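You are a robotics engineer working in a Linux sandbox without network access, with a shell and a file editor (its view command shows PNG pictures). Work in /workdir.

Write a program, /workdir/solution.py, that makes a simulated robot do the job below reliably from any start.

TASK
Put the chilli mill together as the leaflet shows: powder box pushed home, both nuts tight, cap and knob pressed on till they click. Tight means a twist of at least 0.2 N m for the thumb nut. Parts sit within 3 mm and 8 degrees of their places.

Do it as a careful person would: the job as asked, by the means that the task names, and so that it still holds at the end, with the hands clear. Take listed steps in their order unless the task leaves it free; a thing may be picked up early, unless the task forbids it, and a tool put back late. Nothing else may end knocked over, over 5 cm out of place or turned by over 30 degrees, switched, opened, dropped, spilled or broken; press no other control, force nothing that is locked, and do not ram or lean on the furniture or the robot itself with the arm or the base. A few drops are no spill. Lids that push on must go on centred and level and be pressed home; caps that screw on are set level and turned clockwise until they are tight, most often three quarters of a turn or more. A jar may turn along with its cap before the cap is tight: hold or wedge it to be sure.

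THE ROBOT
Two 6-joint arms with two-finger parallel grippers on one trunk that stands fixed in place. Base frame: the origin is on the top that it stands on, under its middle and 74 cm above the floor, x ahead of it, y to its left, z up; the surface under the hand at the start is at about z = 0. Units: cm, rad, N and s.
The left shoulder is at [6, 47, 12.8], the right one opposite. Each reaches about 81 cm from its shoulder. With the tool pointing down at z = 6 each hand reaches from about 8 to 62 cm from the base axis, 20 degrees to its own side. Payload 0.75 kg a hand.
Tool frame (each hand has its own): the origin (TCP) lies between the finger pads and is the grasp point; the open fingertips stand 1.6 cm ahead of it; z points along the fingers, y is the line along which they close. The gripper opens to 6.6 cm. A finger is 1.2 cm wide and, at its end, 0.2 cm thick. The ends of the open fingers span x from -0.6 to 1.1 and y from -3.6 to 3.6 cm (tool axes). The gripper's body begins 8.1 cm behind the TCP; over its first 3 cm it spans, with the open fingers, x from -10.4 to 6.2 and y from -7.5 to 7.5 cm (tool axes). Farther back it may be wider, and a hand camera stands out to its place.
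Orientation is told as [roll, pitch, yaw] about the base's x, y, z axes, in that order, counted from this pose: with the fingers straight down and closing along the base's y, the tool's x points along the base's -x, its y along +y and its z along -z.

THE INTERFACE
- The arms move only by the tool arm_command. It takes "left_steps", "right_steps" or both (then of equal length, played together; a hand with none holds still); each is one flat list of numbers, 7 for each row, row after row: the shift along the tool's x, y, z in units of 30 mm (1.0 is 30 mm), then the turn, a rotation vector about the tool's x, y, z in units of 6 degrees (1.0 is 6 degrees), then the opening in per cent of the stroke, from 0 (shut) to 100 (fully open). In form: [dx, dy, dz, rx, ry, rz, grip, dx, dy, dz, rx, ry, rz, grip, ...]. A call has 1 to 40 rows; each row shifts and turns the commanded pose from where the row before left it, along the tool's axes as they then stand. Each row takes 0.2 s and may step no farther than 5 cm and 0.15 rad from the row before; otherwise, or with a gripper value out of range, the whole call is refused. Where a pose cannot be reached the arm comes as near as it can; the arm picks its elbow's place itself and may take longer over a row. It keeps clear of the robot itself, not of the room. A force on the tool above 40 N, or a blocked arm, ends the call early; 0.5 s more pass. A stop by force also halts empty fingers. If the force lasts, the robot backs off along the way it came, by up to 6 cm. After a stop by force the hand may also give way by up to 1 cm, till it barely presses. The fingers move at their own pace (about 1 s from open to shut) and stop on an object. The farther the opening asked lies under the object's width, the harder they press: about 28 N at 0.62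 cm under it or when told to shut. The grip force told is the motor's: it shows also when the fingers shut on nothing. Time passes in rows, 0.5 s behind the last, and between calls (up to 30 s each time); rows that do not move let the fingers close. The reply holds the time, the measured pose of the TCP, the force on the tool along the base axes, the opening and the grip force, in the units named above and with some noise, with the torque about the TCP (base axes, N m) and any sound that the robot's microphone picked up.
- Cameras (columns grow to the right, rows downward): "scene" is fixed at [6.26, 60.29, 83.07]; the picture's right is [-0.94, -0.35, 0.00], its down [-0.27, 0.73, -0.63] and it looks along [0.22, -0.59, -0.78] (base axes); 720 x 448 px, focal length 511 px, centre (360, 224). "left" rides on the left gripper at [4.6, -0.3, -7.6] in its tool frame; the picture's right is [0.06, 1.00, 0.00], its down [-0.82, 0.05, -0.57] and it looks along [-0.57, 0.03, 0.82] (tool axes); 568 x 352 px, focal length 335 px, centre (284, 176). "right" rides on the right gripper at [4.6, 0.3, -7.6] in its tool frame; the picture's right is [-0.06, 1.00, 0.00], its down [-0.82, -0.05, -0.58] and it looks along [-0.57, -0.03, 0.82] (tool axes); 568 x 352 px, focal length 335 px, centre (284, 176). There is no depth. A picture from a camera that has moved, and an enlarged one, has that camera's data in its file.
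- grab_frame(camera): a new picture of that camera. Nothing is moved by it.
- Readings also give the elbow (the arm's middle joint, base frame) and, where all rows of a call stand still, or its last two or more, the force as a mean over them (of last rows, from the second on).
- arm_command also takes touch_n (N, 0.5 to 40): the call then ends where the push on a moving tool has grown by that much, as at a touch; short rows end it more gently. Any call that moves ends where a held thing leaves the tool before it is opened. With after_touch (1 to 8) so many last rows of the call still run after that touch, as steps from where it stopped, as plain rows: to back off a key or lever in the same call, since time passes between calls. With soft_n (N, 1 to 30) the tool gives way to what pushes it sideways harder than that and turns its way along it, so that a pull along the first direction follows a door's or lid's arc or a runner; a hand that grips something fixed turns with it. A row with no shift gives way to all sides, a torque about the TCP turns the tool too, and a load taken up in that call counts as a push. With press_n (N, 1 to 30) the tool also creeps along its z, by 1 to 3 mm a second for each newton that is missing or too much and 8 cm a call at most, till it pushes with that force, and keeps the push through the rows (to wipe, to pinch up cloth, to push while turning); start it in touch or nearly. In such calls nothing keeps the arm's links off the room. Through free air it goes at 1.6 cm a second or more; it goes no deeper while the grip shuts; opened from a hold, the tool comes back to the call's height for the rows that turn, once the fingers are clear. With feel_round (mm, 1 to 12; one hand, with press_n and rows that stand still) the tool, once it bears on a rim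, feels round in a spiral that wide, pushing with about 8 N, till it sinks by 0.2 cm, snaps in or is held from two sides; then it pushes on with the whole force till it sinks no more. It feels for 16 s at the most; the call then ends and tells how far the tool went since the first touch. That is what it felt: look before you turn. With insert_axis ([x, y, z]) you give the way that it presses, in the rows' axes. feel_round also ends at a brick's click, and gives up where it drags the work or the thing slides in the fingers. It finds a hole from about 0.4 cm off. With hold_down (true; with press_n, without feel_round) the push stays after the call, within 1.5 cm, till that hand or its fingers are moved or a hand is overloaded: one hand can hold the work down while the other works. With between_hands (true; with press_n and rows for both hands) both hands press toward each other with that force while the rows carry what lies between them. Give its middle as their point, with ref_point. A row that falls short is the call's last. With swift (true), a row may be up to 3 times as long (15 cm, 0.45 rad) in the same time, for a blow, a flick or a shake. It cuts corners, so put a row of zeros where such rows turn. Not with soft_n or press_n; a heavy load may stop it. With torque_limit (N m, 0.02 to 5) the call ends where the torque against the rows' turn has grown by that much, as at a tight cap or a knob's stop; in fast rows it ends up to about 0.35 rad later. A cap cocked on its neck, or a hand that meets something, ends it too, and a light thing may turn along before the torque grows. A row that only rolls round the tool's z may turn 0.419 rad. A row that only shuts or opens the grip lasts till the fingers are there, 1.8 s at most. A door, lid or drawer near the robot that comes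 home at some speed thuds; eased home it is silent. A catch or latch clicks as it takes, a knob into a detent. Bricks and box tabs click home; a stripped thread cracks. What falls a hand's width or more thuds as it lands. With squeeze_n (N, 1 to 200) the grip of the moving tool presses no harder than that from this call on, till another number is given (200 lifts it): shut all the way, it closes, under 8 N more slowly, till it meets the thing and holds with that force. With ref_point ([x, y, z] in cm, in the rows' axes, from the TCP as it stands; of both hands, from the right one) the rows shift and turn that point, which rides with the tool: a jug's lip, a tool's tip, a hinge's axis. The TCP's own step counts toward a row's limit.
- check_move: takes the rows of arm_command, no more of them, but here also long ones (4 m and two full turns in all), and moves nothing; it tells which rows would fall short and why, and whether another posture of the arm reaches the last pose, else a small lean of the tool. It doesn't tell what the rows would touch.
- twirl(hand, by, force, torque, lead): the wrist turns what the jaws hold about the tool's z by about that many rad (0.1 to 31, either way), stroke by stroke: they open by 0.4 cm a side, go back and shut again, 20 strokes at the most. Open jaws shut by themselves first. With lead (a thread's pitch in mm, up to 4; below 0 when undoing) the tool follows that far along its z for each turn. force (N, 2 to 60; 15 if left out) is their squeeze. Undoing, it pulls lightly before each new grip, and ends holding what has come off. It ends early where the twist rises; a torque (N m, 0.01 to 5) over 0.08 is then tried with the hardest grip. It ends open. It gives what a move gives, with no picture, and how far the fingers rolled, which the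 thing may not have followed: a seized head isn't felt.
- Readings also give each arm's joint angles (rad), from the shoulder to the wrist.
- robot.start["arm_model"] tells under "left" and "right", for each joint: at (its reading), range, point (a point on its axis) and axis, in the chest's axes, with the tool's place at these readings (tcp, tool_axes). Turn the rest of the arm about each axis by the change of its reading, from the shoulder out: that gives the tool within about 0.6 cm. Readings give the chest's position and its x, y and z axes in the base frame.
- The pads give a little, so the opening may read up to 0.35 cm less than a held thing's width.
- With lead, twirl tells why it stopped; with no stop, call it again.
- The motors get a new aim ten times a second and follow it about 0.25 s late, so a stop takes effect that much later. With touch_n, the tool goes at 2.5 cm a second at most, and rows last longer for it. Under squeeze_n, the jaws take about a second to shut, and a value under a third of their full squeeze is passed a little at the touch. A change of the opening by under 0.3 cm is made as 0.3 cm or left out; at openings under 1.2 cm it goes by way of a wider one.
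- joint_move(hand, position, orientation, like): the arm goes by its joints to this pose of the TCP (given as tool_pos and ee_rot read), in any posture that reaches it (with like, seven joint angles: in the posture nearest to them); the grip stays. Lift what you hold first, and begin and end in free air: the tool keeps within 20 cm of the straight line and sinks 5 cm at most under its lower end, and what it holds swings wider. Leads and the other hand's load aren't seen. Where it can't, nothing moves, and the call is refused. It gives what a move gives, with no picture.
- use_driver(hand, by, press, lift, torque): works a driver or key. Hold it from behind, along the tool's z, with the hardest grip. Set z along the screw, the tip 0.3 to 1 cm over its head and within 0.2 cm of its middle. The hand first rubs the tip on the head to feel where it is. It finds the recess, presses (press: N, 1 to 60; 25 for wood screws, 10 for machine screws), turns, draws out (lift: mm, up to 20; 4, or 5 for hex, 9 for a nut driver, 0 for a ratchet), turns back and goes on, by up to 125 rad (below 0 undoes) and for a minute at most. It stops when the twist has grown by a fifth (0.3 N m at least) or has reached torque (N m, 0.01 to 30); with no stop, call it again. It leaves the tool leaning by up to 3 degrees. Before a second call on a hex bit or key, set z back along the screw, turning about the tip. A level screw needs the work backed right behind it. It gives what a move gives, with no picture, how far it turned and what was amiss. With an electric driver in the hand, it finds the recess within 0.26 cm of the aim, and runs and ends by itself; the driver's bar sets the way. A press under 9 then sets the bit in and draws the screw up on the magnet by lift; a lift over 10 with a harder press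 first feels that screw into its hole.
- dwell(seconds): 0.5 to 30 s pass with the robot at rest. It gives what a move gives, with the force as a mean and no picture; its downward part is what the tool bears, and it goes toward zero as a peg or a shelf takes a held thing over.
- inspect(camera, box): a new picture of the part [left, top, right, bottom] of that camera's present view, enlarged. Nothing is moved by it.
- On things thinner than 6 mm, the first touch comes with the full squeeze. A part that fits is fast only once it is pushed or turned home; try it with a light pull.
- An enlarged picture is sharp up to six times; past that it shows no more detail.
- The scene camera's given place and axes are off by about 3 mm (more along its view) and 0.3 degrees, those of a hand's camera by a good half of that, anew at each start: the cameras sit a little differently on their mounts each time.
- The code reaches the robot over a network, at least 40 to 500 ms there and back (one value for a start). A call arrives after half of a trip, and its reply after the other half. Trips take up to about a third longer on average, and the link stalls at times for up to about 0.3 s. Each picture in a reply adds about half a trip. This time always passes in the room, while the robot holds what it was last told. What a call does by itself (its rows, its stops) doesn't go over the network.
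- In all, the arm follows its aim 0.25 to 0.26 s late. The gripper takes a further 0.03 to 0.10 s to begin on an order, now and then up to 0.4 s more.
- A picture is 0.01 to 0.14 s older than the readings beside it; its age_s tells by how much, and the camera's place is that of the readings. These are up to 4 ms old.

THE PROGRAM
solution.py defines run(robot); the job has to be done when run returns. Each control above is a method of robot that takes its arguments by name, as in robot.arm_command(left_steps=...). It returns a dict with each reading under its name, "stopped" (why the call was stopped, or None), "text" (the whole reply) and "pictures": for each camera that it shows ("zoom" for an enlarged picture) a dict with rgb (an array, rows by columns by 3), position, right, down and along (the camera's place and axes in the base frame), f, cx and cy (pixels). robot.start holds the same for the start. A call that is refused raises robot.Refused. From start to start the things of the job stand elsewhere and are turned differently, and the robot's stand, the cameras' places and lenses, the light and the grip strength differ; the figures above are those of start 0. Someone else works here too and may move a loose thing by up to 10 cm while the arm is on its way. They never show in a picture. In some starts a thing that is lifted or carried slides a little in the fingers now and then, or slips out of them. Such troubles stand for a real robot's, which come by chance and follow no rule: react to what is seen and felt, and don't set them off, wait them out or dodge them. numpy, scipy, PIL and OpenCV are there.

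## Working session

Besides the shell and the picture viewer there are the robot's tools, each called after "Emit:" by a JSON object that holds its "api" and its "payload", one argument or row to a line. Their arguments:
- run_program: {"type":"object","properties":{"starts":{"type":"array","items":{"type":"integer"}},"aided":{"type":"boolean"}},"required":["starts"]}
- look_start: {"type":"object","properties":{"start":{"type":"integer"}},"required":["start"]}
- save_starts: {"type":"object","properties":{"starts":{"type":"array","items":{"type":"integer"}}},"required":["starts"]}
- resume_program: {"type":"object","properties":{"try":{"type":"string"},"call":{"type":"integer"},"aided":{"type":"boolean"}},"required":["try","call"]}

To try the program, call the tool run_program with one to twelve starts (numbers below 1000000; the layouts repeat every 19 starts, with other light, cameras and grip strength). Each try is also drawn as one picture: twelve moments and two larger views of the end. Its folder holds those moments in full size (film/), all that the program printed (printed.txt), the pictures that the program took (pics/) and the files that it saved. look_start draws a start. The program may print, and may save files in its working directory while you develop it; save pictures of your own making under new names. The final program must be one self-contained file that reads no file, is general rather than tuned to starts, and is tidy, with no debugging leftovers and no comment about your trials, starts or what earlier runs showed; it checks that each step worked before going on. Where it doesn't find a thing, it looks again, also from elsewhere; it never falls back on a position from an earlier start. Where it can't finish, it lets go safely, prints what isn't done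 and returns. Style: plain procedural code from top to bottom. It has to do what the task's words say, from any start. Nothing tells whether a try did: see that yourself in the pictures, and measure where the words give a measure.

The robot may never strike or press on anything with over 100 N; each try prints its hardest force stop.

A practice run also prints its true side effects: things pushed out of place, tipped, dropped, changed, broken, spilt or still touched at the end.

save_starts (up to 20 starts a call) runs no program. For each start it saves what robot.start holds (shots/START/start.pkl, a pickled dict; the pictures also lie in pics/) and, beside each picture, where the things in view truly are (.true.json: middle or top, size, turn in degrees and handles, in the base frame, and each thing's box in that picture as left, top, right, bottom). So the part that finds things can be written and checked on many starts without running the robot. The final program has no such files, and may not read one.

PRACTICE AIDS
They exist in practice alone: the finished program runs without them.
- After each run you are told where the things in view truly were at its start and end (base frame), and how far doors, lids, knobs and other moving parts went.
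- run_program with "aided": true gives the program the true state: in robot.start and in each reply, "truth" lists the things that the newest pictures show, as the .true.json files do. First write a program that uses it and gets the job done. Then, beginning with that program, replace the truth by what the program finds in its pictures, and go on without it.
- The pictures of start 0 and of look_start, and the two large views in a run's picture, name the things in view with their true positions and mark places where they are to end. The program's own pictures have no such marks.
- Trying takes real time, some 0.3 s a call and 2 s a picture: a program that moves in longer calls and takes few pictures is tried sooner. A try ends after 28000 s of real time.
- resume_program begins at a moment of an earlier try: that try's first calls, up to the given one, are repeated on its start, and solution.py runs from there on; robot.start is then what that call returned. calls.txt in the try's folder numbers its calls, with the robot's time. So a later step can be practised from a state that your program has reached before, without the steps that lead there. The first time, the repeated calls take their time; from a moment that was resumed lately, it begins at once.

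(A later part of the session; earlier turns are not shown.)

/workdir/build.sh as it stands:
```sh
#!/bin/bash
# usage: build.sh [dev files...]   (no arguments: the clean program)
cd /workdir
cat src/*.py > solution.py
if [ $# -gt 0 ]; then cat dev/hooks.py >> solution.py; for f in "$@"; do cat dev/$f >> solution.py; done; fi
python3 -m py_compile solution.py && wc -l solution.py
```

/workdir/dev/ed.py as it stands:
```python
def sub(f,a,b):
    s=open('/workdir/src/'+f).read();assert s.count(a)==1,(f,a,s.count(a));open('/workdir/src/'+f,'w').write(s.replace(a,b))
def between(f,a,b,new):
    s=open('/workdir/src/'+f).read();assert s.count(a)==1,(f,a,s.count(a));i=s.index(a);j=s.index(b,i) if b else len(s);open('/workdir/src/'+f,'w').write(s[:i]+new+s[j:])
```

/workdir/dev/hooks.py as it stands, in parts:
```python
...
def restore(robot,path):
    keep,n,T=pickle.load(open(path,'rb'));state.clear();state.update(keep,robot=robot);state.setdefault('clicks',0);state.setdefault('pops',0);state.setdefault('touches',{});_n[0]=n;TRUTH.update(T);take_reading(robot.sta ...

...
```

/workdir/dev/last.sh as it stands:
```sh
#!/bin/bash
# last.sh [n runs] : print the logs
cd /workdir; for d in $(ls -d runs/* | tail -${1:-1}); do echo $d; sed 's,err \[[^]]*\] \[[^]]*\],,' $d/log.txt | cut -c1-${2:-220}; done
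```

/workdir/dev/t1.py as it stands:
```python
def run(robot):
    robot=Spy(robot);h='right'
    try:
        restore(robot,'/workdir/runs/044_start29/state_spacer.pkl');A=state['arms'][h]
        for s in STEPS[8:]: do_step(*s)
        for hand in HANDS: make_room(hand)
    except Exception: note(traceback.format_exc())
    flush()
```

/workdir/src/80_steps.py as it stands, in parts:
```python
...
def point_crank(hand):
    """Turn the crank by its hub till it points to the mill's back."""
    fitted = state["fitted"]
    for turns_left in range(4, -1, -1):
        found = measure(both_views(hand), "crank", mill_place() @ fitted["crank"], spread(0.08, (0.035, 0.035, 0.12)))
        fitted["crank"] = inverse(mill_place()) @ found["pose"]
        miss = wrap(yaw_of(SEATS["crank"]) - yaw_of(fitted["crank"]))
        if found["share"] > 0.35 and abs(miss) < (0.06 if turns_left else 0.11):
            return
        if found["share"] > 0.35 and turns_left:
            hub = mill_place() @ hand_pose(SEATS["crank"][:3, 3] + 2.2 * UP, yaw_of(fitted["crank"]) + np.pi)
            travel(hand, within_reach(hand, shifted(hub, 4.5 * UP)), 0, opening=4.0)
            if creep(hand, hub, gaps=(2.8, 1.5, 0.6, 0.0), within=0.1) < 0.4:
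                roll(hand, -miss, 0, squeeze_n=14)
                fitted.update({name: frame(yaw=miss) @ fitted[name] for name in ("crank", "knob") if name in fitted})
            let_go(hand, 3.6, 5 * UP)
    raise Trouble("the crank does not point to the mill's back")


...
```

Emit:
{"api": "resume_program", "payload": {
  "try": "044_start29",
  "call": 509,
  "aided": true
}}

```text
start 29: the program ran to its end; ended at 661 s after 0 calls; force stops 0; side effects: none; picture: runs/050_start29/film.png
truly, at the start (base frame, cm): chilli mill middle [31.2, 9.6, 7.9], turned -27.0 degrees; powder box middle [24.2, 30.3, 2.4], turned -93.0 degrees; burr spindle middle [38.2, 26.9, 7.5], turned -93.0 degrees; ring burr middle [24.1, 42.3, 1.5], turned -93.0 degrees; brass hopper middle [36.5, 40.0, 2.8], turned -93.0 degrees; red bridge bar middle [40.0, -16.0, 1.6], turned -90.0 degrees; white spacer middle [24.0, -24.0, 1.4], turned -90.0 degrees; black crank middle [40.4, -34.4, 1.8], turned 171.0 degrees; thumb nut middle [24.0, -11.0, 1.1], turned -90.0 degrees; thumb nut middle [24.0, -17.5, 1.1], turned -90.0 degrees; domed cap middle [24.0, -30.0, 1.4], turned -90.0 degrees; wooden crank knob middle [33.5, -29.0, 2.2], turned -90.0 degrees; crank tray middle [31.5, -21.0, 0.7], turned -90.0 degrees; leaflet middle [58.6, 8.0, 13.3], turned -91.0 degrees; burr tray middle [30.8, 37.4, 1.2], turned -93.0 degrees
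truly, at the end (base frame, cm): chilli mill middle [17.8, 1.4, 7.9], turned 177.0 degrees; powder box middle [17.9, 3.5, 3.5], turned 177.0 degrees; burr spindle middle [17.8, 1.4, 12.8], turned -93.0 degrees; ring burr middle [17.9, 1.4, 8.8], turned 101.0 degrees; brass hopper middle [17.9, 1.5, 10.9], turned 125.0 degrees; red bridge bar middle [17.9, 1.4, 14.1], turned 177.0 degrees; white spacer middle [17.8, 1.4, 15.5], turned -139.0 degrees; black crank middle [40.4, -34.4, 1.8], turned 171.0 degrees; thumb nut middle [12.2, 1.7, 15.2], turned -56.0 degrees; thumb nut middle [23.4, 1.1, 15.2], turned -117.0 degrees; domed cap middle [24.0, -30.0, 1.4], turned -90.0 degrees; wooden crank knob middle [33.5, -29.0, 2.2], turned -90.0 degrees; burr tray middle [30.8, 37.4, 1.2], turned -93.0 degrees; crank tray middle [31.5, -21.0, 0.7], turned -90.0 degrees; leaflet middle [58.6, 8.0, 13.3], turned -91.0 degrees
```

```bash
cd /workdir && dev/last.sh 1 200
```

```text
runs/050_start29
 509   661 == crank REL [-24.44  34.57] y-6 t0 z[0.4, 3.1]
 509   661 Traceback (most recent call last):
  File "solution.py", line 2141, in run
    for s in STEPS[8:]: do_step(*s)
                        ~~~~~~~^^^^
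  File "solution.py", line 2125, in do_step
    try: _ds(name,*a)
         ~~~^^^^^^^^^
  File "solution.py", line 1954, in do_step
    if state["watcher"] != (other(hand), point):
       ~~~~~^^^^^^^^^^^
KeyError: 'watcher'
```

```bash
cd /workdir && sed -i "s/state.setdefault('pops',0);/state.setdefault('pops',0);state.setdefault('watcher',None);/" dev/hooks.py && ./build.sh t1.py
```

```text
2144 solution.py
```

Emit:
{"api": "resume_program", "payload": {
  "try": "044_start29",
  "call": 509,
  "aided": true
}}

```text
start 29: the program ran to its end; ended at 910 s after 222 calls; force stops 0; side effects: none; picture: runs/051_start29/film.png
truly, at the start (base frame, cm): chilli mill middle [31.2, 9.6, 7.9], turned -27.0 degrees; powder box middle [24.2, 30.3, 2.4], turned -93.0 degrees; burr spindle middle [38.2, 26.9, 7.5], turned -93.0 degrees; ring burr middle [24.1, 42.3, 1.5], turned -93.0 degrees; brass hopper middle [36.5, 40.0, 2.8], turned -93.0 degrees; red bridge bar middle [40.0, -16.0, 1.6], turned -90.0 degrees; white spacer middle [24.0, -24.0, 1.4], turned -90.0 degrees; black crank middle [40.4, -34.4, 1.8], turned 171.0 degrees; thumb nut middle [24.0, -11.0, 1.1], turned -90.0 degrees; thumb nut middle [24.0, -17.5, 1.1], turned -90.0 degrees; domed cap middle [24.0, -30.0, 1.4], turned -90.0 degrees; wooden crank knob middle [33.5, -29.0, 2.2], turned -90.0 degrees; crank tray middle [31.5, -21.0, 0.7], turned -90.0 degrees; leaflet middle [58.6, 8.0, 13.3], turned -91.0 degrees; burr tray middle [30.8, 37.4, 1.2], turned -93.0 degrees
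truly, at the end (base frame, cm): chilli mill middle [17.8, 1.4, 7.9], turned 177.0 degrees; powder box middle [17.9, 3.5, 3.5], turned 177.0 degrees; burr spindle middle [17.9, 1.4, 12.8], turned 0.0 degrees; ring burr middle [17.9, 1.4, 8.8], turned 101.0 degrees; brass hopper middle [17.9, 1.5, 10.9], turned 125.0 degrees; red bridge bar middle [17.9, 1.4, 14.1], turned 177.0 degrees; white spacer middle [17.9, 1.4, 15.5], turned -139.0 degrees; black crank middle [17.9, -2.2, 17.7], turned -91.0 degrees; thumb nut middle [12.2, 1.7, 15.2], turned -56.0 degrees; thumb nut middle [23.4, 1.1, 15.2], turned -117.0 degrees; domed cap middle [17.9, 1.3, 19.2], turned -134.0 degrees; wooden crank knob middle [17.9, -5.8, 18.6], turned -109.0 degrees; burr tray middle [30.8, 37.4, 1.2], turned -93.0 degrees; crank tray middle [31.5, -21.0, 0.7], turned -90.0 degrees; top lunch tin middle [15.5, -63.5, 2.3], turned -90.0 degrees; rice tin middle [1.5, -63.5, 2.3], turned -90.0 degrees
```

```bash
cd /workdir && dev/last.sh 1 200 | grep -v "^.*  \. "
```

```text
runs/051_start29
 512   665   mill l 0.64 236 s0.4 [ 0.02 -0.09  0.  ] (17.96 1.48 0.00 y176.4 t0.1) ([17.8, 1.4, 7.9], 177.0)
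 517   670   grip crank (43.87 -35.14 0.47 y170.3 t1.9) ([40.4, -34.4, 1.8], 171.0, 0, [0.4, 3.1], '@517') <44.01 -35.23 2.67 y-9.7 t1.9> cost 5.3 crowd 5.3
 519   676     seen crank (43.76 -34.93 0.48 y170.2 t0.7) 2.05 
 521   678     seen crank (43.73 -34.93 0.49 y170.3 t0.3) 1.93 
 529   686   grasp crank 0.7 True 0.59
 541   701   grip crank (39.72 -25.31 0.50 y179.8 t0.5) ([36.2, -25.1, 1.8], -180.0, 0, [0.4, 3.1], '@541') <39.90 -25.30 2.70 y-0.2 t0.5> cost 0.1 crowd 0.0
 543   704     seen crank (38.39 -24.48 0.34 y179.8 t5.6) 1.39 
 545   706     seen crank (38.37 -24.50 0.33 y-179.9 t6.4) 0.00 NOT THERE
 545   706   grasp crank 2.0 None 6.61
 550   711   grip crank (33.24 -22.84 0.45 y180.0 t0.5) ([29.8, -22.7, 1.8], -180.0, 0, [0.4, 3.1], '@550') <33.43 -22.83 2.65 y-0.0 t0.5> cost 0.1 crowd 0.0
 552   714     seen crank (33.09 -22.74 0.45 y-179.6 t3.0) 1.65 
 554   715     seen crank (33.21 -22.68 0.31 y-179.2 t1.8) 1.72 
 563   724   grasp crank 2.0 True 1.96
 568   729   gauge crank (-0.00 0.16 20.52 y-0.2 t0.3) -> 0.47/86 (-0.00 0.24 20.68 y0.1 t0.7) 0.52/93 (0.00 0.24 20.70 y0.4 t1.1) REL [3.4  0.08] y0 t1 z[20.6, 23.4] l0.63/313 r0.72/75
 572   732   gauge crank (0.00 -0.19 20.15 y-0.2 t0.3) -> 0.46/86 (-0.02 -0.23 20.17 y-0.1 t0.2) 0.47/89 (-0.02 -0.24 20.17 y0.2 t0.5) REL [ 3.32 -0.33] y0 t0 z[20.1, 22.9] l0.65/317 r0.82/91
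 578   742   enter 3.00 True in 6 calls (0.08 0.09 18.69 y0.0 t1.7) [-1.7, -5.2, -2.6] 1.96
 582   745   enter 1.60 True in 4 calls (0.05 0.00 17.11 y-0.0 t0.9) [2.9, 16.5, 3.0] 1.96
 584   747   lowered (-0.01 0.02 16.57 y-0.1 t1.0) [1.5, 10.1, 0.6] 1.96
 586   747   gauge crank (-0.01 0.02 16.57 y-0.1 t1.0) -> 0.68/112 (-0.02 0.02 16.59 y-0.0 t1.2) 0.68/111 (-0.02 0.02 16.59 y0.0 t1.6) REL [ 3.31 -0.13] y0 t1 z[16.5, 19.4] l0.65/268 r0.72/129
 592   753   meas crank (0.00 0.00 16.60 y0.0 t0.0) -> 0.54/105 (0.03 -0.03 16.62 y-0.3 t2.6) REL [ 3.51 -0.02] y0 t3 z[16.2, 19.3] l0.58/288 r0.53/168
 592   753   meas crank (0.00 0.00 16.60 y0.0 t0.0) -> 0.55/106 (0.02 -0.06 16.65 y0.7 t3.3) REL [ 3.51 -0.02] y0 t3 z[16.2, 19.3] l0.58/288 r0.53/168
 594   753   meas crank (0.03 -0.03 16.62 y-0.3 t2.6) -> 0.61/117 (0.03 -0.05 16.64 y0.4 t3.1) REL [ 3.51 -0.02] y0 t3 z[16.2, 19.3] l0.65/370 r0.63/199
 606   766   meas crank (0.05 0.02 16.64 y90.0 t3.1) -> 0.64/107 (0.03 0.07 16.64 y90.0 t2.4) REL [-0.08  3.5 ] y90 t3 z[16.1, 19.3] l0.66/361 r0.72/260
 606   766 == crank REL [-0.08  3.5 ] y90 t3 z[16.1, 19.3]
 606   766 SAVED crank
 608   771   grip cap (24.03 -30.09 0.41 y0.0 t0.0) ([24.0, -30.0, 1.4], -90.0, 0, [0.4, 2.4], '@608') <24.18 -29.95 2.46 y45.0 t0.0> cost 0.0 crowd 0.0
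 610   774     seen cap (23.95 -29.96 0.43 y0.0 t0.0) 0.95 
 612   775     seen cap (24.17 -29.85 0.49 y0.0 t0.0) 0.57 
 621   785   grasp cap 1.8 True 1.71
 626   790   gauge cap (0.06 0.05 20.73 y135.3 t0.3) -> 0.79/19 (0.25 0.07 20.81 y135.3 t0.1) 0.83/19 (0.23 0.08 20.68 y135.3 t3.8) REL [0.1  0.01] y45 t1 z[20.6, 22.6] l0.66/351 r0.69/191
 630   793   gauge cap (-0.04 -0.07 20.33 y135.1 t0.6) -> 0.70/18 (-0.08 -0.09 20.20 y135.1 t0.6) 0.87/22 (-0.06 -0.09 20.20 y135.1 t4.1) REL [-0.19 -0.21] y45 t1 z[20.1, 22.1] l0.67/352 r0.70/197
 633   796   enter 1.45 True in 3 calls (-0.07 -0.06 18.75 y135.0 t0.6) [3.4, 12.8, 4.8] 1.71
 635   798   lowered (-0.06 -0.07 18.62 y135.0 t0.5) [2.1, 14.6, 5.9] 1.71
 637   798   gauge cap (-0.06 -0.07 18.62 y135.0 t0.5) -> 0.73/16 (0.01 0.02 18.58 y135.0 t0.5) 0.77/19 (0.02 0.05 18.58 y135.1 t2.2) REL [-0.09 -0.11] y44 t4 z[18.4, 20.6] l0.64/303 r0.59/160
 643   804   meas cap (0.00 0.00 18.55 y135.0 t0.0) -> 0.79/44 (0.03 0.04 18.42 y135.0 t0.4) REL [-0.1  -0.01] y48 t1 z[18.3, 20.3] l0.60/328 r0.59/185
 643   804   meas cap (0.00 0.00 18.55 y135.0 t0.0) -> 0.77/43 (0.07 0.04 18.40 y135.0 t3.2) REL [-0.1  -0.01] y48 t1 z[18.3, 20.3] l0.60/328 r0.59/185
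 662   822    ! arm_command {} ['heard: snap'] None
 668   828   meas cap (0.00 0.00 18.15 y135.0 t0.0) -> 0.80/49 (0.02 0.06 18.32 y135.0 t0.8) REL [-0.11  0.09] y48 t1 z[18.2, 20.2] l0.67/355 r0.64/249
 668   828   meas cap (0.00 0.00 18.15 y135.0 t0.0) -> 0.79/48 (0.02 0.05 18.31 y135.0 t1.8) REL [-0.11  0.09] y48 t1 z[18.2, 20.2] l0.67/355 r0.64/249
 668   828 == cap REL [-0.11  0.09] y48 t1 z[18.2, 20.2]
 668   828 SAVED cap
 670   828   meas crank (0.03 0.07 16.64 y90.0 t2.4) -> 0.63/119 (0.02 0.06 16.64 y91.0 t3.5) REL [-0.19  3.6 ] y92 t3 z[16.1, 19.3] l0.69/364 r0.64/252
 672   833   grip knob (33.61 -29.17 0.35 y0.0 t0.1) ([33.5, -29.0, 2.2], -90.0, 0, [0.4, 3.9], '@672') <33.79 -29.09 3.55 y22.5 t0.1> cost 0.0 crowd 0.0
 674   836     seen knob (33.45 -29.01 0.49 y-0.0 t0.3) 2.87 
 676   837     seen knob (33.44 -29.01 0.58 y-0.0 t0.4) 2.61 
 688   848   grasp knob 2.65 True 2.52
 693   853   gauge knob (-0.15 7.23 20.90 y156.9 t0.6) -> 0.57/37 (0.02 7.20 20.89 y156.9 t0.4) 0.52/34 (0.01 7.20 20.86 y156.9 t0.3) REL [-0.17  7.1 ] y67 t1 z[20.7, 24.2] l0.66/348 r0.73/145
 698   857   gauge knob (-0.12 7.14 19.44 y157.3 t0.6) -> 0.55/34 (-0.06 7.17 19.49 y157.3 t0.6) 0.57/35 (-0.05 7.16 19.52 y157.3 t0.7) REL [-0.37  7.09] y67 t1 z[19.2, 22.8] l0.66/350 r0.70/140
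 702   861   enter 2.00 True in 4 calls (-0.15 7.17 18.38 y157.5 t1.0) [1.6, 2.1, 2.7] 2.52
 704   864   lowered (-0.12 7.23 17.44 y157.6 t1.2) [-1.1, -2.1, 1.3] 2.52
 706   864   gauge knob (-0.12 7.23 17.44 y157.6 t1.2) -> 0.52/29 (-0.07 7.23 17.51 y157.5 t1.0) 0.60/30 (-0.06 7.20 17.56 y157.6 t0.9) REL [-0.37  7.09] y68 t1 z[17.2, 20.8] l0.66/336 r0.62/118
 711   869   meas knob (-0.08 7.21 17.31 y157.5 t0.0) -> 0.62/37 (-0.21 7.23 17.09 y157.5 t0.1) REL [-0.38  7.19] y73 t3 z[16.9, 20.6] l0.64/339 r0.59/132
 711   869   meas knob (-0.08 7.21 17.31 y157.5 t0.0) -> 0.71/41 (-0.35 7.24 17.07 y157.5 t3.4) REL [-0.38  7.19] y73 t3 z[16.9, 20.6] l0.64/339 r0.59/132
 714   878     seen knob (17.73 -5.80 16.91 y-0.0 t1.2) 2.42 
 716   880     seen knob (17.68 -5.78 16.96 y-0.0 t0.6) 2.24 
 721   883    ! arm_command {'squeeze_n': 200} ['heard: snap'] None
 721   889     fingers 4.14 22.6 [-2.3, -4.1, 2.1]
 724   899   squeeze True REL [-0.11  0.09] y49 t1 z[18.2, 20.2] REL [-0.48  7.18] y74 t4 z[16.7, 20.5]
 727   901   meas crank (0.02 0.06 16.64 y91.0 t3.5) -> 0.70/94 (0.04 0.01 16.61 y92.3 t4.6) REL [-0.29  3.59] y92 t4 z[16.0, 19.3] l0.66/355 r0.69/240
 729   901   meas knob (-0.27 7.20 16.74 y0.0 t0.0) -> 0.64/39 (-0.32 7.32 16.91 y-0.0 t0.5) REL [-0.48  7.18] y74 t4 z[16.7, 20.5] l0.68/366 r0.72/242
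 729   901   meas knob (-0.27 7.20 16.74 y0.0 t0.0) -> 0.74/45 (-0.37 7.15 16.95 y-0.0 t4.1) REL [-0.48  7.18] y74 t4 z[16.7, 20.5] l0.68/366 r0.72/242
 729   901 == knob REL [-0.48  7.18] y74 t4 z[16.7, 20.5]
 729   901 SAVED knob
```

```bash
cd /workdir/dev && python3 - <<'E'
from ed import *
sub('80_steps.py','abs(miss) < (0.06 if turns_left else 0.11)','abs(miss) < (0.035 if turns_left > 2 else 0.07 if turns_left else 0.11)')
E
cd .. && ./build.sh none.py && cat dev/none.py
```

```text
2137 solution.py
```

Emit:
{"api": "run_program", "payload": {
  "starts": [0,1,2,3,5,7,11,12,14,15,17,18],
  "aided": true
}}

```text
start 0: the simulator could not run this start; take another

start 1: the program ran to its end; ended at 1387 s after 952 calls; force stops 0; side effects: none; picture: runs/052_start1/film.png
truly, at the start (base frame, cm): chilli mill middle [29.8, 2.1, 7.9], turned -174.0 degrees; powder box middle [24.7, 25.1, 2.4], turned -89.0 degrees; burr spindle middle [38.9, 22.7, 7.5], turned -89.0 degrees; ring burr middle [23.7, 37.1, 1.5], turned -89.0 degrees; brass hopper middle [36.2, 35.7, 2.8], turned -89.0 degrees; red bridge bar middle [40.3, -21.9, 1.6], turned -89.0 degrees; white spacer middle [24.4, -30.1, 1.4], turned -89.0 degrees; black crank middle [32.7, -20.9, 2.6], turned -89.0 degrees; thumb nut middle [24.2, -17.1, 1.1], turned -89.0 degrees; thumb nut middle [24.3, -23.6, 1.1], turned -89.0 degrees; domed cap middle [24.4, -36.1, 1.4], turned -89.0 degrees; wooden crank knob middle [33.9, -35.0, 2.2], turned -89.0 degrees; crank tray middle [31.8, -27.0, 0.7], turned -89.0 degrees; leaflet middle [58.2, 1.4, 13.3], turned -92.0 degrees; burr tray middle [30.8, 32.7, 1.2], turned -89.0 degrees
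truly, at the end (base frame, cm): chilli mill middle [17.7, -0.9, 7.9], turned 171.0 degrees; powder box middle [17.9, 1.2, 3.5], turned 171.0 degrees; burr spindle middle [17.7, -0.9, 12.8], turned -9.0 degrees; ring burr middle [17.7, -0.8, 8.8], turned 128.0 degrees; brass hopper middle [17.7, -0.7, 10.9], turned 132.0 degrees; red bridge bar middle [17.7, -0.8, 14.1], turned 172.0 degrees; white spacer middle [17.7, -0.8, 15.5], turned -109.0 degrees; black crank middle [17.2, -4.3, 17.7], turned -99.0 degrees; thumb nut middle [12.1, 0.0, 15.2], turned 150.0 degrees; thumb nut middle [23.2, -1.7, 15.2], turned 150.0 degrees; domed cap middle [17.7, -0.9, 19.2], turned -123.0 degrees; wooden crank knob middle [16.6, -7.9, 18.7], turned -115.0 degrees; burr tray middle [30.8, 32.7, 1.2], turned -89.0 degrees; crank tray middle [31.8, -27.0, 0.7], turned -89.0 degrees; top lunch tin middle [15.5, -68.5, 2.3], turned -90.0 degrees
The mill is put together.

start 2: the simulator could not run this start; take another

start 3: the program ran to its end; ended at 1237 s after 803 calls; force stops 0; side effects: none; picture: runs/052_start3/film.png
truly, at the start (base frame, cm): chilli mill middle [31.1, 2.4, 7.9], turned -57.0 degrees; powder box middle [26.1, 24.9, 2.4], turned -90.0 degrees; burr spindle middle [40.2, 22.3, 7.5], turned -90.0 degrees; ring burr middle [25.2, 36.9, 1.5], turned -90.0 degrees; brass hopper middle [37.7, 35.3, 2.8], turned -90.0 degrees; red bridge bar middle [40.0, -21.0, 1.6], turned -90.0 degrees; white spacer middle [24.0, -29.0, 1.4], turned -90.0 degrees; black crank middle [32.9, -25.5, 2.1], turned 30.0 degrees; thumb nut middle [24.0, -16.0, 1.1], turned -90.0 degrees; thumb nut middle [24.0, -22.5, 1.1], turned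 -90.0 degrees; domed cap middle [24.0, -35.0, 1.4], turned -90.0 degrees; wooden crank knob middle [33.5, -34.0, 2.2], turned -90.0 degrees; crank tray middle [31.5, -26.0, 0.7], turned -90.0 degrees; leaflet middle [57.5, 3.5, 13.3], turned -90.0 degrees; burr tray middle [32.2, 32.4, 1.2], turned -90.0 degrees
truly, at the end (base frame, cm): chilli mill middle [17.8, -0.9, 7.9], turned 170.0 degrees; powder box middle [18.1, 1.1, 3.5], turned 170.0 degrees; burr spindle middle [17.8, -1.0, 12.8], turned 171.0 degrees; ring burr middle [17.8, -0.9, 8.8], turned 99.0 degrees; brass hopper middle [17.8, -0.9, 10.9], turned 129.0 degrees; red bridge bar middle [17.8, -1.0, 14.1], turned 170.0 degrees; white spacer middle [17.8, -1.0, 15.5], turned -145.0 degrees; black crank middle [17.3, -4.5, 17.7], turned -99.0 degrees; thumb nut middle [12.3, 0.0, 15.2], turned -33.0 degrees; thumb nut middle [23.3, -1.9, 15.2], turned -152.0 degrees; domed cap middle [17.8, -1.1, 19.2], turned -120.0 degrees; wooden crank knob middle [16.7, -8.1, 18.6], turned -121.0 degrees; burr tray middle [32.2, 32.4, 1.2], turned -90.0 degrees; crank tray middle [31.5, -26.0, 0.7], turned -90.0 degrees; top lunch tin middle [15.5, -68.5, 2.3], turned -90.0 degrees
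The mill is put together.

start 5: the program did not end by itself; ended at 262 s after 219 calls; force stops 0; side effects: ml hopper is still touched; picture: runs/052_start5/film.png
truly, at the start (base frame, cm): chilli mill middle [28.2, 2.1, 7.9], turned 156.0 degrees; powder box middle [24.5, 23.3, 2.4], turned -92.0 degrees; burr spindle middle [38.5, 20.3, 7.5], turned -92.0 degrees; ring burr middle [24.1, 35.4, 1.5], turned -92.0 degrees; brass hopper middle [36.5, 33.4, 2.8], turned -92.0 degrees; red bridge bar middle [40.0, -21.0, 1.6], turned -90.0 degrees; white spacer middle [24.0, -29.0, 1.4], turned -90.0 degrees; black crank middle [40.8, -36.9, 2.3], turned -86.0 degrees; thumb nut middle [24.0, -16.0, 1.1], turned -90.0 degrees; thumb nut middle [24.0, -22.5, 1.1], turned -90.0 degrees; domed cap middle [24.0, -35.0, 1.4], turned -90.0 degrees; wooden crank knob middle [33.5, -34.0, 2.2], turned -90.0 degrees; crank tray middle [31.5, -26.0, 0.7], turned -90.0 degrees; burr tray middle [30.9, 30.6, 1.2], turned -92.0 degrees; leaflet middle [57.9, -1.3, 13.3], turned -89.0 degrees
truly, at the end (base frame, cm): chilli mill middle [18.1, -0.2, 7.9], turned 169.0 degrees; powder box middle [18.4, 1.8, 3.5], turned 169.0 degrees; burr spindle middle [18.1, -0.2, 12.8], turned -101.0 degrees; ring burr middle [18.1, -0.2, 8.8], turned -81.0 degrees; brass hopper middle [18.1, -0.2, 11.0], turned 125.0 degrees; red bridge bar middle [40.0, -21.0, 1.6], turned -90.0 degrees; black crank middle [40.8, -36.9, 2.3], turned -86.0 degrees; thumb nut middle [24.0, -16.0, 1.1], turned -90.0 degrees; thumb nut middle [24.0, -22.5, 1.1], turned -90.0 degrees; wooden crank knob middle [33.5, -34.0, 2.2], turned -90.0 degrees; crank tray middle [31.5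, -26.0, 0.7], turned -90.0 degrees; burr tray middle [30.9, 30.6, 1.2], turned -92.0 degrees; leaflet middle [57.9, -1.3, 13.3], turned -89.0 degrees

start 7: the simulator could not run this start; take another

start 11: the program ran to its end; ended at 769 s after 472 calls; force stops 0; side effects: none; picture: runs/052_start11/film.png
truly, at the start (base frame, cm): chilli mill middle [26.5, -4.8, 7.9], turned -58.0 degrees; powder box middle [25.0, 15.2, 2.4], turned -89.0 degrees; burr spindle middle [39.2, 13.0, 7.5], turned -89.0 degrees; ring burr middle [23.8, 27.1, 1.5], turned -89.0 degrees; brass hopper middle [36.4, 25.9, 2.8], turned -89.0 degrees; red bridge bar middle [40.0, -31.0, 1.6], turned -90.0 degrees; white spacer middle [24.0, -39.0, 1.4], turned -90.0 degrees; black crank middle [42.6, -44.0, 1.8], turned -71.0 degrees; thumb nut middle [24.0, -26.0, 1.1], turned -90.0 degrees; thumb nut middle [24.0, -32.5, 1.1], turned -90.0 degrees; domed cap middle [24.0, -45.0, 1.4], turned -90.0 degrees; wooden crank knob middle [33.5, -44.0, 2.2], turned -90.0 degrees; burr tray middle [30.9, 22.8, 1.2], turned -89.0 degrees; leaflet middle [58.5, -6.1, 13.3], turned -89.0 degrees; crank tray middle [31.5, -36.0, 0.7], turned -90.0 degrees
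truly, at the end (base frame, cm): chilli mill middle [17.6, -0.6, 7.9], turned 171.0 degrees; powder box middle [18.0, 1.4, 3.5], turned 171.0 degrees; burr spindle middle [18.3, 2.4, 12.9], turned -5.0 degrees; ring burr middle [17.6, -0.6, 8.8], turned 125.0 degrees; brass hopper middle [17.7, -0.5, 10.9], turned 155.0 degrees; red bridge bar middle [17.5, -0.5, 16.1], turned 176.0 degrees; white spacer middle [24.0, -39.0, 1.4], turned -90.0 degrees; black crank middle [42.6, -44.0, 1.8], turned -71.0 degrees; thumb nut middle [24.0, -26.0, 1.1], turned -90.0 degrees; thumb nut middle [24.0, -32.5, 1.1], turned -90.0 degrees; domed cap middle [24.0, -45.0, 1.4], turned -90.0 degrees; wooden crank knob middle [33.5, -44.0, 2.2], turned -90.0 degrees; burr tray middle [30.9, 22.8, 1.2], turned -89.0 degrees; crank tray middle [31.5, -36.0, 0.7], turned -90.0 degrees
Stopped: the bar was not found. Not done: bar, first nut, second nut, spacer, crank, cap, knob.

start 12: the simulator could not run this start; take another

start 14: the program ran to its end; ended at 1760 s after 1042 calls; force stops 0; side effects: none; picture: runs/052_start14/film.png
truly, at the start (base frame, cm): chilli mill middle [37.4, 4.2, 7.9], turned -102.0 degrees; powder box middle [25.3, 25.3, 2.4], turned -92.0 degrees; burr spindle middle [39.3, 22.4, 7.5], turned -92.0 degrees; ring burr middle [24.8, 37.3, 1.5], turned -92.0 degrees; brass hopper middle [37.3, 35.4, 2.8], turned -92.0 degrees; red bridge bar middle [40.0, -21.0, 1.6], turned -90.0 degrees; white spacer middle [24.0, -29.0, 1.4], turned -90.0 degrees; black crank middle [35.0, -43.3, 2.4], turned -110.0 degrees; thumb nut middle [24.0, -16.0, 1.1], turned -90.0 degrees; thumb nut middle [24.0, -22.5, 1.1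], turned -90.0 degrees; domed cap middle [24.0, -35.0, 1.4], turned -90.0 degrees; wooden crank knob middle [33.5, -34.0, 2.2], turned -90.0 degrees; crank tray middle [31.5, -26.0, 0.7], turned -90.0 degrees; leaflet middle [57.6, 3.2, 13.3], turned -90.0 degrees; burr tray middle [31.7, 32.6, 1.2], turned -92.0 degrees
truly, at the end (base frame, cm): chilli mill middle [19.9, -0.9, 7.9], turned 172.0 degrees; powder box middle [20.1, 1.2, 3.5], turned 172.0 degrees; burr spindle middle [19.9, -1.0, 12.8], turned -7.0 degrees; ring burr middle [19.9, -0.9, 8.8], turned -78.0 degrees; brass hopper middle [19.9, -0.9, 10.9], turned 123.0 degrees; red bridge bar middle [20.0, -0.9, 14.1], turned 172.0 degrees; white spacer middle [20.0, -1.0, 15.5], turned -112.0 degrees; black crank middle [19.5, -4.5, 17.7], turned -97.0 degrees; thumb nut middle [14.4, -0.1, 15.2], turned 53.0 degrees; thumb nut middle [25.4, -1.8, 15.2], turned -151.0 degrees; domed cap middle [19.9, -1.0, 19.2], turned -156.0 degrees; wooden crank knob middle [19.0, -8.0, 18.6], turned -116.0 degrees; burr tray middle [31.7, 32.6, 1.2], turned -92.0 degrees; crank tray middle [31.5, -25.9, 0.7], turned -90.0 degrees; top lunch tin middle [15.5, -68.5, 2.3], turned -90.0 degrees
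The mill is put together.

start 15: the program ran to its end; ended at 1224 s after 818 calls; force stops 0; side effects: none; picture: runs/052_start15/film.png
truly, at the start (base frame, cm): chilli mill middle [38.7, -2.6, 7.9], turned 141.0 degrees; powder box middle [30.1, 20.6, 2.4], turned -91.0 degrees; burr spindle middle [44.1, 17.9, 7.5], turned -91.0 degrees; ring burr middle [29.3, 32.6, 1.5], turned -91.0 degrees; brass hopper middle [41.8, 31.0, 2.8], turned -91.0 degrees; red bridge bar middle [45.0, -26.0, 1.6], turned -90.0 degrees; white spacer middle [29.0, -34.0, 1.4], turned -90.0 degrees; black crank middle [30.9, -44.8, 1.8], turned 1.0 degrees; thumb nut middle [29.0, -21.0, 1.1], turned -90.0 degrees; thumb nut middle [29.0, -27.5, 1.1], turned -90.0 degrees; domed cap middle [29.0, -40.0, 1.4], turned -90.0 degrees; wooden crank knob middle [38.5, -39.0, 2.2], turned -90.0 degrees; crank tray middle [36.5, -31.0, 0.7], turned -90.0 degrees; burr tray middle [36.2, 28.0, 1.2], turned -91.0 degrees; leaflet middle [62.4, -4.0, 13.3], turned -89.0 degrees
truly, at the end (base frame, cm): chilli mill middle [19.5, -0.8, 7.9], turned 172.0 degrees; burr spindle middle [19.5, -0.8, 12.8], turned 174.0 degrees; ring burr middle [19.6, -0.8, 8.8], turned 102.0 degrees; brass hopper middle [19.5, -0.8, 10.9], turned 125.0 degrees; red bridge bar middle [19.5, -0.7, 14.1], turned 172.0 degrees; white spacer middle [19.5, -0.8, 15.5], turned -120.0 degrees; black crank middle [19.2, -4.2, 17.7], turned -96.0 degrees; thumb nut middle [14.0, 0.0, 15.2], turned -151.0 degrees; thumb nut middle [25.1, -1.6, 15.2], turned -99.0 degrees; domed cap middle [19.6, -0.8, 19.2], turned -118.0 degrees; wooden crank knob middle [18.8, -7.8, 18.7], turned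 -110.0 degrees; crank tray middle [36.5, -31.0, 0.7], turned -90.0 degrees; burr tray middle [36.2, 28.0, 1.2], turned -91.0 degrees
The mill is put together.

start 17: the program ran to its end; ended at 1341 s after 817 calls; force stops 0; side effects: none; picture: runs/052_start17/film.png
truly, at the start (base frame, cm): chilli mill middle [36.5, -6.9, 7.9], turned -146.0 degrees; powder box middle [30.8, 15.9, 2.4], turned -90.0 degrees; burr spindle middle [44.9, 13.5, 7.5], turned -90.0 degrees; ring burr middle [29.8, 27.9, 1.5], turned -90.0 degrees; brass hopper middle [42.3, 26.5, 2.8], turned -90.0 degrees; red bridge bar middle [44.8, -30.3, 1.6], turned -88.0 degrees; white spacer middle [29.1, -38.7, 1.4], turned -88.0 degrees; black crank middle [46.5, -47.8, 2.4], turned -54.0 degrees; thumb nut middle [28.7, -25.7, 1.1], turned -88.0 degrees; thumb nut middle [28.9, -32.2, 1.1], turned -88.0 degrees; domed cap middle [29.2, -44.7, 1.4], turned -88.0 degrees; wooden crank knob middle [38.7, -43.5, 2.2], turned -88.0 degrees; crank tray middle [36.5, -35.5, 0.7], turned -88.0 degrees; burr tray middle [36.8, 23.4, 1.2], turned -90.0 degrees; leaflet middle [62.7, -8.9, 13.3], turned -89.0 degrees
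truly, at the end (base frame, cm): chilli mill middle [19.3, -1.4, 7.9], turned 173.0 degrees; powder box middle [19.5, 0.7, 3.5], turned 173.0 degrees; burr spindle middle [19.3, -1.4, 12.8], turned 173.0 degrees; ring burr middle [19.4, -1.3, 8.8], turned 129.0 degrees; brass hopper middle [19.4, -1.3, 10.9], turned 129.0 degrees; red bridge bar middle [19.4, -1.3, 14.1], turned 173.0 degrees; white spacer middle [19.3, -1.3, 15.5], turned -118.0 degrees; black crank middle [18.9, -4.8, 17.7], turned -97.0 degrees; thumb nut middle [13.8, -0.7, 15.2], turned -148.0 degrees; thumb nut middle [24.9, -2.1, 15.2], turned 177.0 degrees; domed cap middle [19.3, -1.4, 19.2], turned -94.0 degrees; wooden crank knob middle [18.4, -8.4, 18.7], turned -98.0 degrees; crank tray middle [36.5, -35.5, 0.7], turned -88.0 degrees; burr tray middle [36.8, 23.4, 1.2], turned -90.0 degrees
The mill is put together.

start 18: the simulator could not run this start; take another
```

```bash
cd /workdir && cat > dev/sum.sh <<'E'
#!/bin/bash
# sum.sh RUN : troubles of each try
cd /workdir; for d in $(ls -dv runs/$1_*); do echo "$d $(tail -1 $d/printed.txt | cut -c1-120) [$(tail -1 $d/log.txt | cut -c1-10)]"; grep -E "TROUBLE|Traceback|Error|AGAIN|LIFTOFF|start_box False|grasp .* (False|None)|  ! |squeeze" $d/log.txt | grep -v -E "force changed by as much|'heard: snap'\]" | sed 's/arm_command //; s/; cp is now.*//' | cut -c1-${2:-130} | head -${3:-14}; done
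E
chmod +x dev/sum.sh; dev/sum.sh 052
```

```text
runs/052_start0  [ 335   504]
 180   241    ! {} ['stopped in row 6 (left hand): the held thing left the tool
 183   248   grasp ring 4.2 False 5.85
runs/052_start1 The mill is put together. [ 950  1376]
  35    53    ! {} ['stopped in row 5 (left hand): the arm was blocked
 692  1006 TROUBLE <run_path>.Trouble: the cap is not seen in the hand
 692  1006   LIFTOFF
 738  1083   LIFTOFF
 755  1114   LIFTOFF
 763  1119 TROUBLE <run_path>.Trouble: the cap is not seen in the hand
 763  1119   LIFTOFF
 798  1170 TROUBLE <run_path>.Trouble: the cap is not seen in the hand
 798  1170   LIFTOFF
 945  1374   squeeze True REL [0. 0.] y66 t0 z[18.2, 20.2] REL [-0.01  7.09] y74 t3 z[16.8, 20.5]
runs/052_start2  [ 349   503]
runs/052_start3 The mill is put together. [ 801  1224]
 796  1221   squeeze True REL [-0.03  0.2 ] y70 t1 z[18.2, 20.2] REL [-0.17  7.28] y69 t3 z[16.8, 20.5]
runs/052_start5  [ 218   260]
runs/052_start7  [ 363   498]
 198   239   LIFTOFF
runs/052_start11 Stopped: the bar was not found. Not done: bar, first nut, second nut, spacer, crank, cap, knob. [ 471   764]
 194   276   LIFTOFF
 297   433   LIFTOFF
 332   542   LIFTOFF
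 364   585   LIFTOFF
 367   591    ! {} ['stopped in row 8 (right hand): the arm was blocked
 405   651   AGAIN
 414   665 TROUBLE <run_path>.Trouble: the bar is not in its place
 435   702 TROUBLE <run_path>.Trouble: the bar was not found
 453   733 TROUBLE <run_path>.Trouble: the bar was not found
 471   764 TROUBLE <run_path>.Trouble: the bar was not found
runs/052_start12  [ 218   315]
  56    88   grasp box 1.0 None 6.6
 201   291   LIFTOFF
runs/052_start14 The mill is put together. [1040  1748]
 278   418    ! {} ['stopped in row 5 (right hand): the held thing left the tool
 278   421 TROUBLE <run_path>.Trouble: the right arm was stopped on its way: stopped in row 5 (right hand): the held thing left th
 321   564   LIFTOFF
 706  1187    ! {} ['stopped in row 5 (right hand): the held thing left the tool
 706  1190 TROUBLE <run_path>.Trouble: the right arm was stopped on its way: stopped in row 5 (right hand): the held thing left th
 718  1211   grasp crank 0.7 None 6.6
 727  1228   grasp crank 0.7 None 6.6
 736  1246   grasp crank 0.7 None 6.6
 745  1263   grasp crank 0.7 None 6.6
 768  1303   grasp crank 0.7 False 2.31
 792  1341 TROUBLE <run_path>.Trouble: the crank is not seen in the hand
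 792  1341   LIFTOFF
 840  1438   LIFTOFF
 904  1532 TROUBLE <run_path>.Trouble: the cap is not seen in the hand
runs/052_start15 The mill is put together. [ 816  1213]
 266   364   LIFTOFF
 811  1211   squeeze True REL [-0.1  -0.01] y70 t0 z[18.2, 20.2] REL [-0.28  7.03] y78 t3 z[16.8, 20.5]
runs/052_start17 The mill is put together. [ 815  1328]
 786  1290   squeeze True REL [ 0. -0.] y95 t0 z[18.2, 20.2] REL [-0.27  7.12] y91 t3 z[16.8, 20.5]
runs/052_start18  [ 212   313]
```

```bash
cd /workdir && for s in 0 2 5 7 12 18; do ls -la --time-style=full-iso runs/052_start$s/log.txt | cut -c25-; ls runs/052_start$s | grep -v '^[ov][0-9]\|state_' | tr '\n' ' '; cat runs/052_start$s/printed.txt 2>/dev/null| tail -3; tail -1 runs/052_start$s/log.txt | cut -c1-100; done; for s in 1 3 11 14 15 17; do ls -la --time-style=full-iso runs/052_start$s/log.txt | cut -c25-; done; dmesg 2>/dev/null | tail; df -h /workdir /tmp | cat; du -sh runs; free -m; cat /sys/fs/cgroup/memory.max /sys/fs/cgroup/memory.peak /sys/fs/cgroup/memory.events 2>/dev/null; ps aux | head -20 | cut -c1-150
```

```text
 9881 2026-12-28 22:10:50.684374187 +0000 runs/052_start0/log.txt
log.txt pics printed.txt solution.py  335   504   grasp first nut 2.6 True 2.42
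 9646 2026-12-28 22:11:56.596371371 +0000 runs/052_start2/log.txt
log.txt pics printed.txt solution.py  349   503     seen nut (24.63 -2.53 15.04 y0.0 t0.2) 2.39 
 6072 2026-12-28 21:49:15.692429510 +0000 runs/052_start5/log.txt
calls.txt film film.png log.txt pics printed.txt solution.py  218   260   gauge hopper (-0.14 0.02 8.69 y45.1 t1.9) -> 0.72/145 (-0.06 0.03 8.67 y45.0 t1.7) 0.73
 10184 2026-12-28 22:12:47.408369200 +0000 runs/052_start7/log.txt
log.txt pics printed.txt solution.py  363   498     seen nut (24.99 -3.74 15.26 y0.0 t0.2) 2.24 
 6109 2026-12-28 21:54:03.024417235 +0000 runs/052_start12/log.txt
log.txt pics printed.txt solution.py  218   315   enter 0.80 True in 5 calls (-0.03 0.11 8.24 y22.3 t0.3) [-0.6, 4.1, 4.0] 4.0
 5974 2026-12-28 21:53:26.180418809 +0000 runs/052_start18/log.txt
log.txt pics printed.txt solution.py  212   313   grasp hopper 0.25 True 0.31
 27445 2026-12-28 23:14:51.747582616 +0000 runs/052_start1/log.txt
 23175 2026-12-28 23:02:45.856172743 +0000 runs/052_start3/log.txt
 13826 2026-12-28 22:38:48.504302508 +0000 runs/052_start11/log.txt
 32376 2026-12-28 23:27:36.085745180 +0000 runs/052_start14/log.txt
 22988 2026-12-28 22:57:27.434757748 +0000 runs/052_start15/log.txt
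 22588 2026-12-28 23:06:02.905417304 +0000 runs/052_start17/log.txt
Filesystem      Size  Used Avail Use% Mounted on
/dev/vda        252G  5.8G   76G   8% /
/dev/vda        252G  5.8G   76G   8% /
4.4G	runs
               total        used        free      shared  buff/cache   available
Mem:            3984         362        2854          13        1001        3621
Swap:              0           0           0
USER       PID %CPU %MEM    VSZ   RSS TTY      STAT START   TIME COMMAND
root         1  0.3  0.3  66504 14260 ?        S<Ll 09:31   3:20 /process_api --firecracker-init --addr 0.0.0.0:2024 --max-ws-buffer-size 32768 --bloc
root         2  0.0  0.0      0     0 ?        S    09:31   0:00 [kthreadd]
root         3  0.0  0.0      0     0 ?        S    09:31   0:00 [pool_workqueue_release]
root         4  0.0  0.0      0     0 ?        I<   09:31   0:00 [kworker/R-rcu_gp]
root         5  0.0  0.0      0     0 ?        I<   09:31   0:00 [kworker/R-sync_wq]
root         6  0.0  0.0      0     0 ?        I<   09:31   0:00 [kworker/R-kvfree_rcu_reclaim]
root         7  0.0  0.0      0     0 ?        I<   09:31   0:00 [kworker/R-slub_flushwq]
root         8  0.0  0.0      0     0 ?        I<   09:31   0:00 [kworker/R-netns]
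root        10  0.0  0.0      0     0 ?        I<   09:31   0:00 [kworker/0:0H-kblockd]
root        13  0.0  0.0      0     0 ?        I<   09:31   0:00 [kworker/R-mm_percpu_wq]
root        14  0.0  0.0      0     0 ?        S    09:31   0:00 [ksoftirqd/0]
root        15  0.0  0.0      0     0 ?        I    09:31   0:06 [rcu_preempt]
root        16  0.0  0.0      0     0 ?        S    09:31   0:00 [rcu_exp_par_gp_kthread_worker/0]
root        17  0.0  0.0      0     0 ?        S    09:31   0:00 [rcu_exp_gp_kthread_worker]
root        18  0.0  0.0      0     0 ?        S    09:31   0:00 [migration/0]
root        19  0.0  0.0      0     0 ?        I<   09:31   0:00 [kworker/R-vmap_drain]
root        20  0.0  0.0      0     0 ?        I<   09:31   0:00 [kworker/R-vmap_drain_helpers]
root        21  0.0  0.0      0     0 ?        S    09:31   0:00 [cpuhp/0]
root        22  0.0  0.0      0     0 ?        S    09:31   0:00 [cpuhp/1]
```

```bash
cd /workdir; grep -h "screw" runs/052_*/log.txt | sed -E 's/5\.[0-9]+:(-?[0-9.]+)(S?)(\/[0-9]+)? z[0-9.]+/\1\2/g; s/0\.04://g' | cut -c1-330; echo; grep -h -B1 "start_box" runs/052_*/log.txt | grep -v "^--" | cut -c1-175 | awk 'NR%2==1' | sed 's/-> [^)]*)/->/' 
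```

```text
 428   649   screw 0.36 0.01 -0.02 0.04 -0.03 0.02 0.02 0.04 0.02S {151 m171} 0.34/32 0.38 {149 m171}
 554   832   screw 0.34 0.02 0.05 0.02 0.07 0.04 0.05 0.03 -0.13S {165 m171} 0.17/33 0.17 0.14 0.21 0.27 0.30 0.33 0.36 {150 m171}
 476   819   screw 0.35 0.03 0.03 0.05 0.04 0.02 0.04 0.00 -0.08S {-147 m171} 0.22/33 0.18 0.13 0.12 0.09 0.07 0.20 0.27 0.32 0.33 0.37 {-151 m171}
 602  1029   screw 0.32 0.04 0.02 0.06 0.03 0.04 0.02 -0.02 -0.06S {56 m172} 0.13/33 0.14 0.23 0.30 0.30 0.28 0.35 {53 m172}
 433   668   screw 0.31 -0.03 -0.01 0.03 0.03 0.03 0.03 0.00 0.06 -0.05S {-94 m172} 0.27/33 0.28 0.34 0.25 0.27 0.22 0.18 0.09 0.01 0.08 0.19 0.25 {-99 m172}
 552   848   screw 0.34 0.04 0.04 0.06 0.06 0.01 0.04 -0.02 -0.16S {-147 m172} 0.28/33 0.30 0.38 {-151 m172}
 435   745   screw 0.32 0.04 0.02 0.01 0.05 0.03 0.06 0.01 -0.15S {179 m173} 0.27/28 0.36 {177 m173}
 552   938   screw 0.34 0.05 -0.01 0.04 0.04 0.03 0.09 0.06 -0.12S {-145 m173} 0.30/29 0.28 0.31 0.38 {-148 m173}
 404   653   screw 0.33 0.04 0.03 0.03 0.05 0.05 0.05 0.01 -0.09S {-147 m170} 0.31/33 0.30 0.36 {-152 m170}
 537   851   screw 0.36 0.04 0.04 0.03 0.10 0.00 0.05 0.00 -0.06S {-32 m170} 0.21/32 0.16 0.21 0.28 0.33 0.39 {-33 m170}

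  81   121   gauge box (0.22 -8.84 1.55 y-1.0 t2.0) -> 0.79/38 (0.11 -8.90 1.57 y-1.6 t2.4) REL [ 0.23 -8.92] y0 t1 z[1.5, 5.7] r0.72/203
 113   154   gauge box (0.19 -8.84 1.56 y-0.8 t2.0) -> 0.75/38 (0.09 -8.87 1.66 y-1.6 t2.2) REL [ 0.11 -8.99] y0 t1 z[1.5, 5.7] r0.74/200
  94   139   gauge box (0.26 -8.87 1.58 y-0.5 t1.9) -> 0.71/38 (0.12 -8.91 1.52 y-1.7 t2.1) REL [ 0.2  -9.12] y0 t0 z[1.5, 5.5] r0.77/208
  88   135   gauge box (0.24 -8.85 1.55 y-0.6 t2.0) -> 0.80/40 (0.12 -8.91 1.48 y-1.2 t2.4) REL [ 0.08 -8.86] y0 t0 z[1.5, 5.6] r0.82/221
  93   142   gauge box (0.29 -8.88 1.51 y-0.6 t1.7) -> 0.82/43 (0.10 -8.93 1.47 y-1.6 t2.1) REL [ 0.07 -8.75] y0 t1 z[1.5, 5.7] r0.71/199
  83   111   gauge box (0.28 -9.10 1.51 y-0.4 t2.0) -> 0.78/41 (0.19 -9.10 1.50 y-0.5 t2.2) REL [ 0.18 -9.11] y1 t0 z[1.5, 5.5] r0.80/214
  99   138   gauge box (0.32 -9.01 1.55 y-0.4 t1.8) -> 0.74/39 (0.23 -9.07 1.44 y-0.8 t2.2) REL [ 0.12 -9.15] y1 t0 z[1.4, 5.5] r0.82/212
  74   121   gauge box (0.26 -8.87 1.53 y-0.2 t1.8) -> 0.77/40 (0.12 -8.91 1.49 y-1.4 t2.3) REL [ 0.19 -8.88] y0 t1 z[1.5, 5.7] r0.73/192
  83   106   gauge box (0.26 -9.01 1.53 y-0.5 t2.0) -> 0.80/40 (0.16 -8.97 1.53 y-0.6 t2.1) REL [ 0.09 -8.9 ] y0 t1 z[1.5, 5.6] r0.83/225
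 100   143   gauge box (0.22 -8.87 1.58 y-0.8 t1.9) -> 0.75/39 (0.12 -8.90 1.61 y-1.1 t2.3) REL [-0.01 -8.91] y0 t1 z[1.5, 5.7] r0.79/223
  76   107   gauge box (0.23 -9.04 1.46 y-0.4 t2.0) -> 0.78/42 (0.12 -9.06 1.51 y-0.7 t2.3) REL [ 0.24 -9.12] y1 t0 z[1.5, 5.5] r0.77/214
  97   123   gauge box (0.20 -8.92 1.58 y-1.1 t2.2) -> 0.80/42 (0.13 -8.92 1.60 y-1.6 t2.5) REL [ 0.21 -9.12] y0 t0 z[1.5, 5.6] r0.76/207
```

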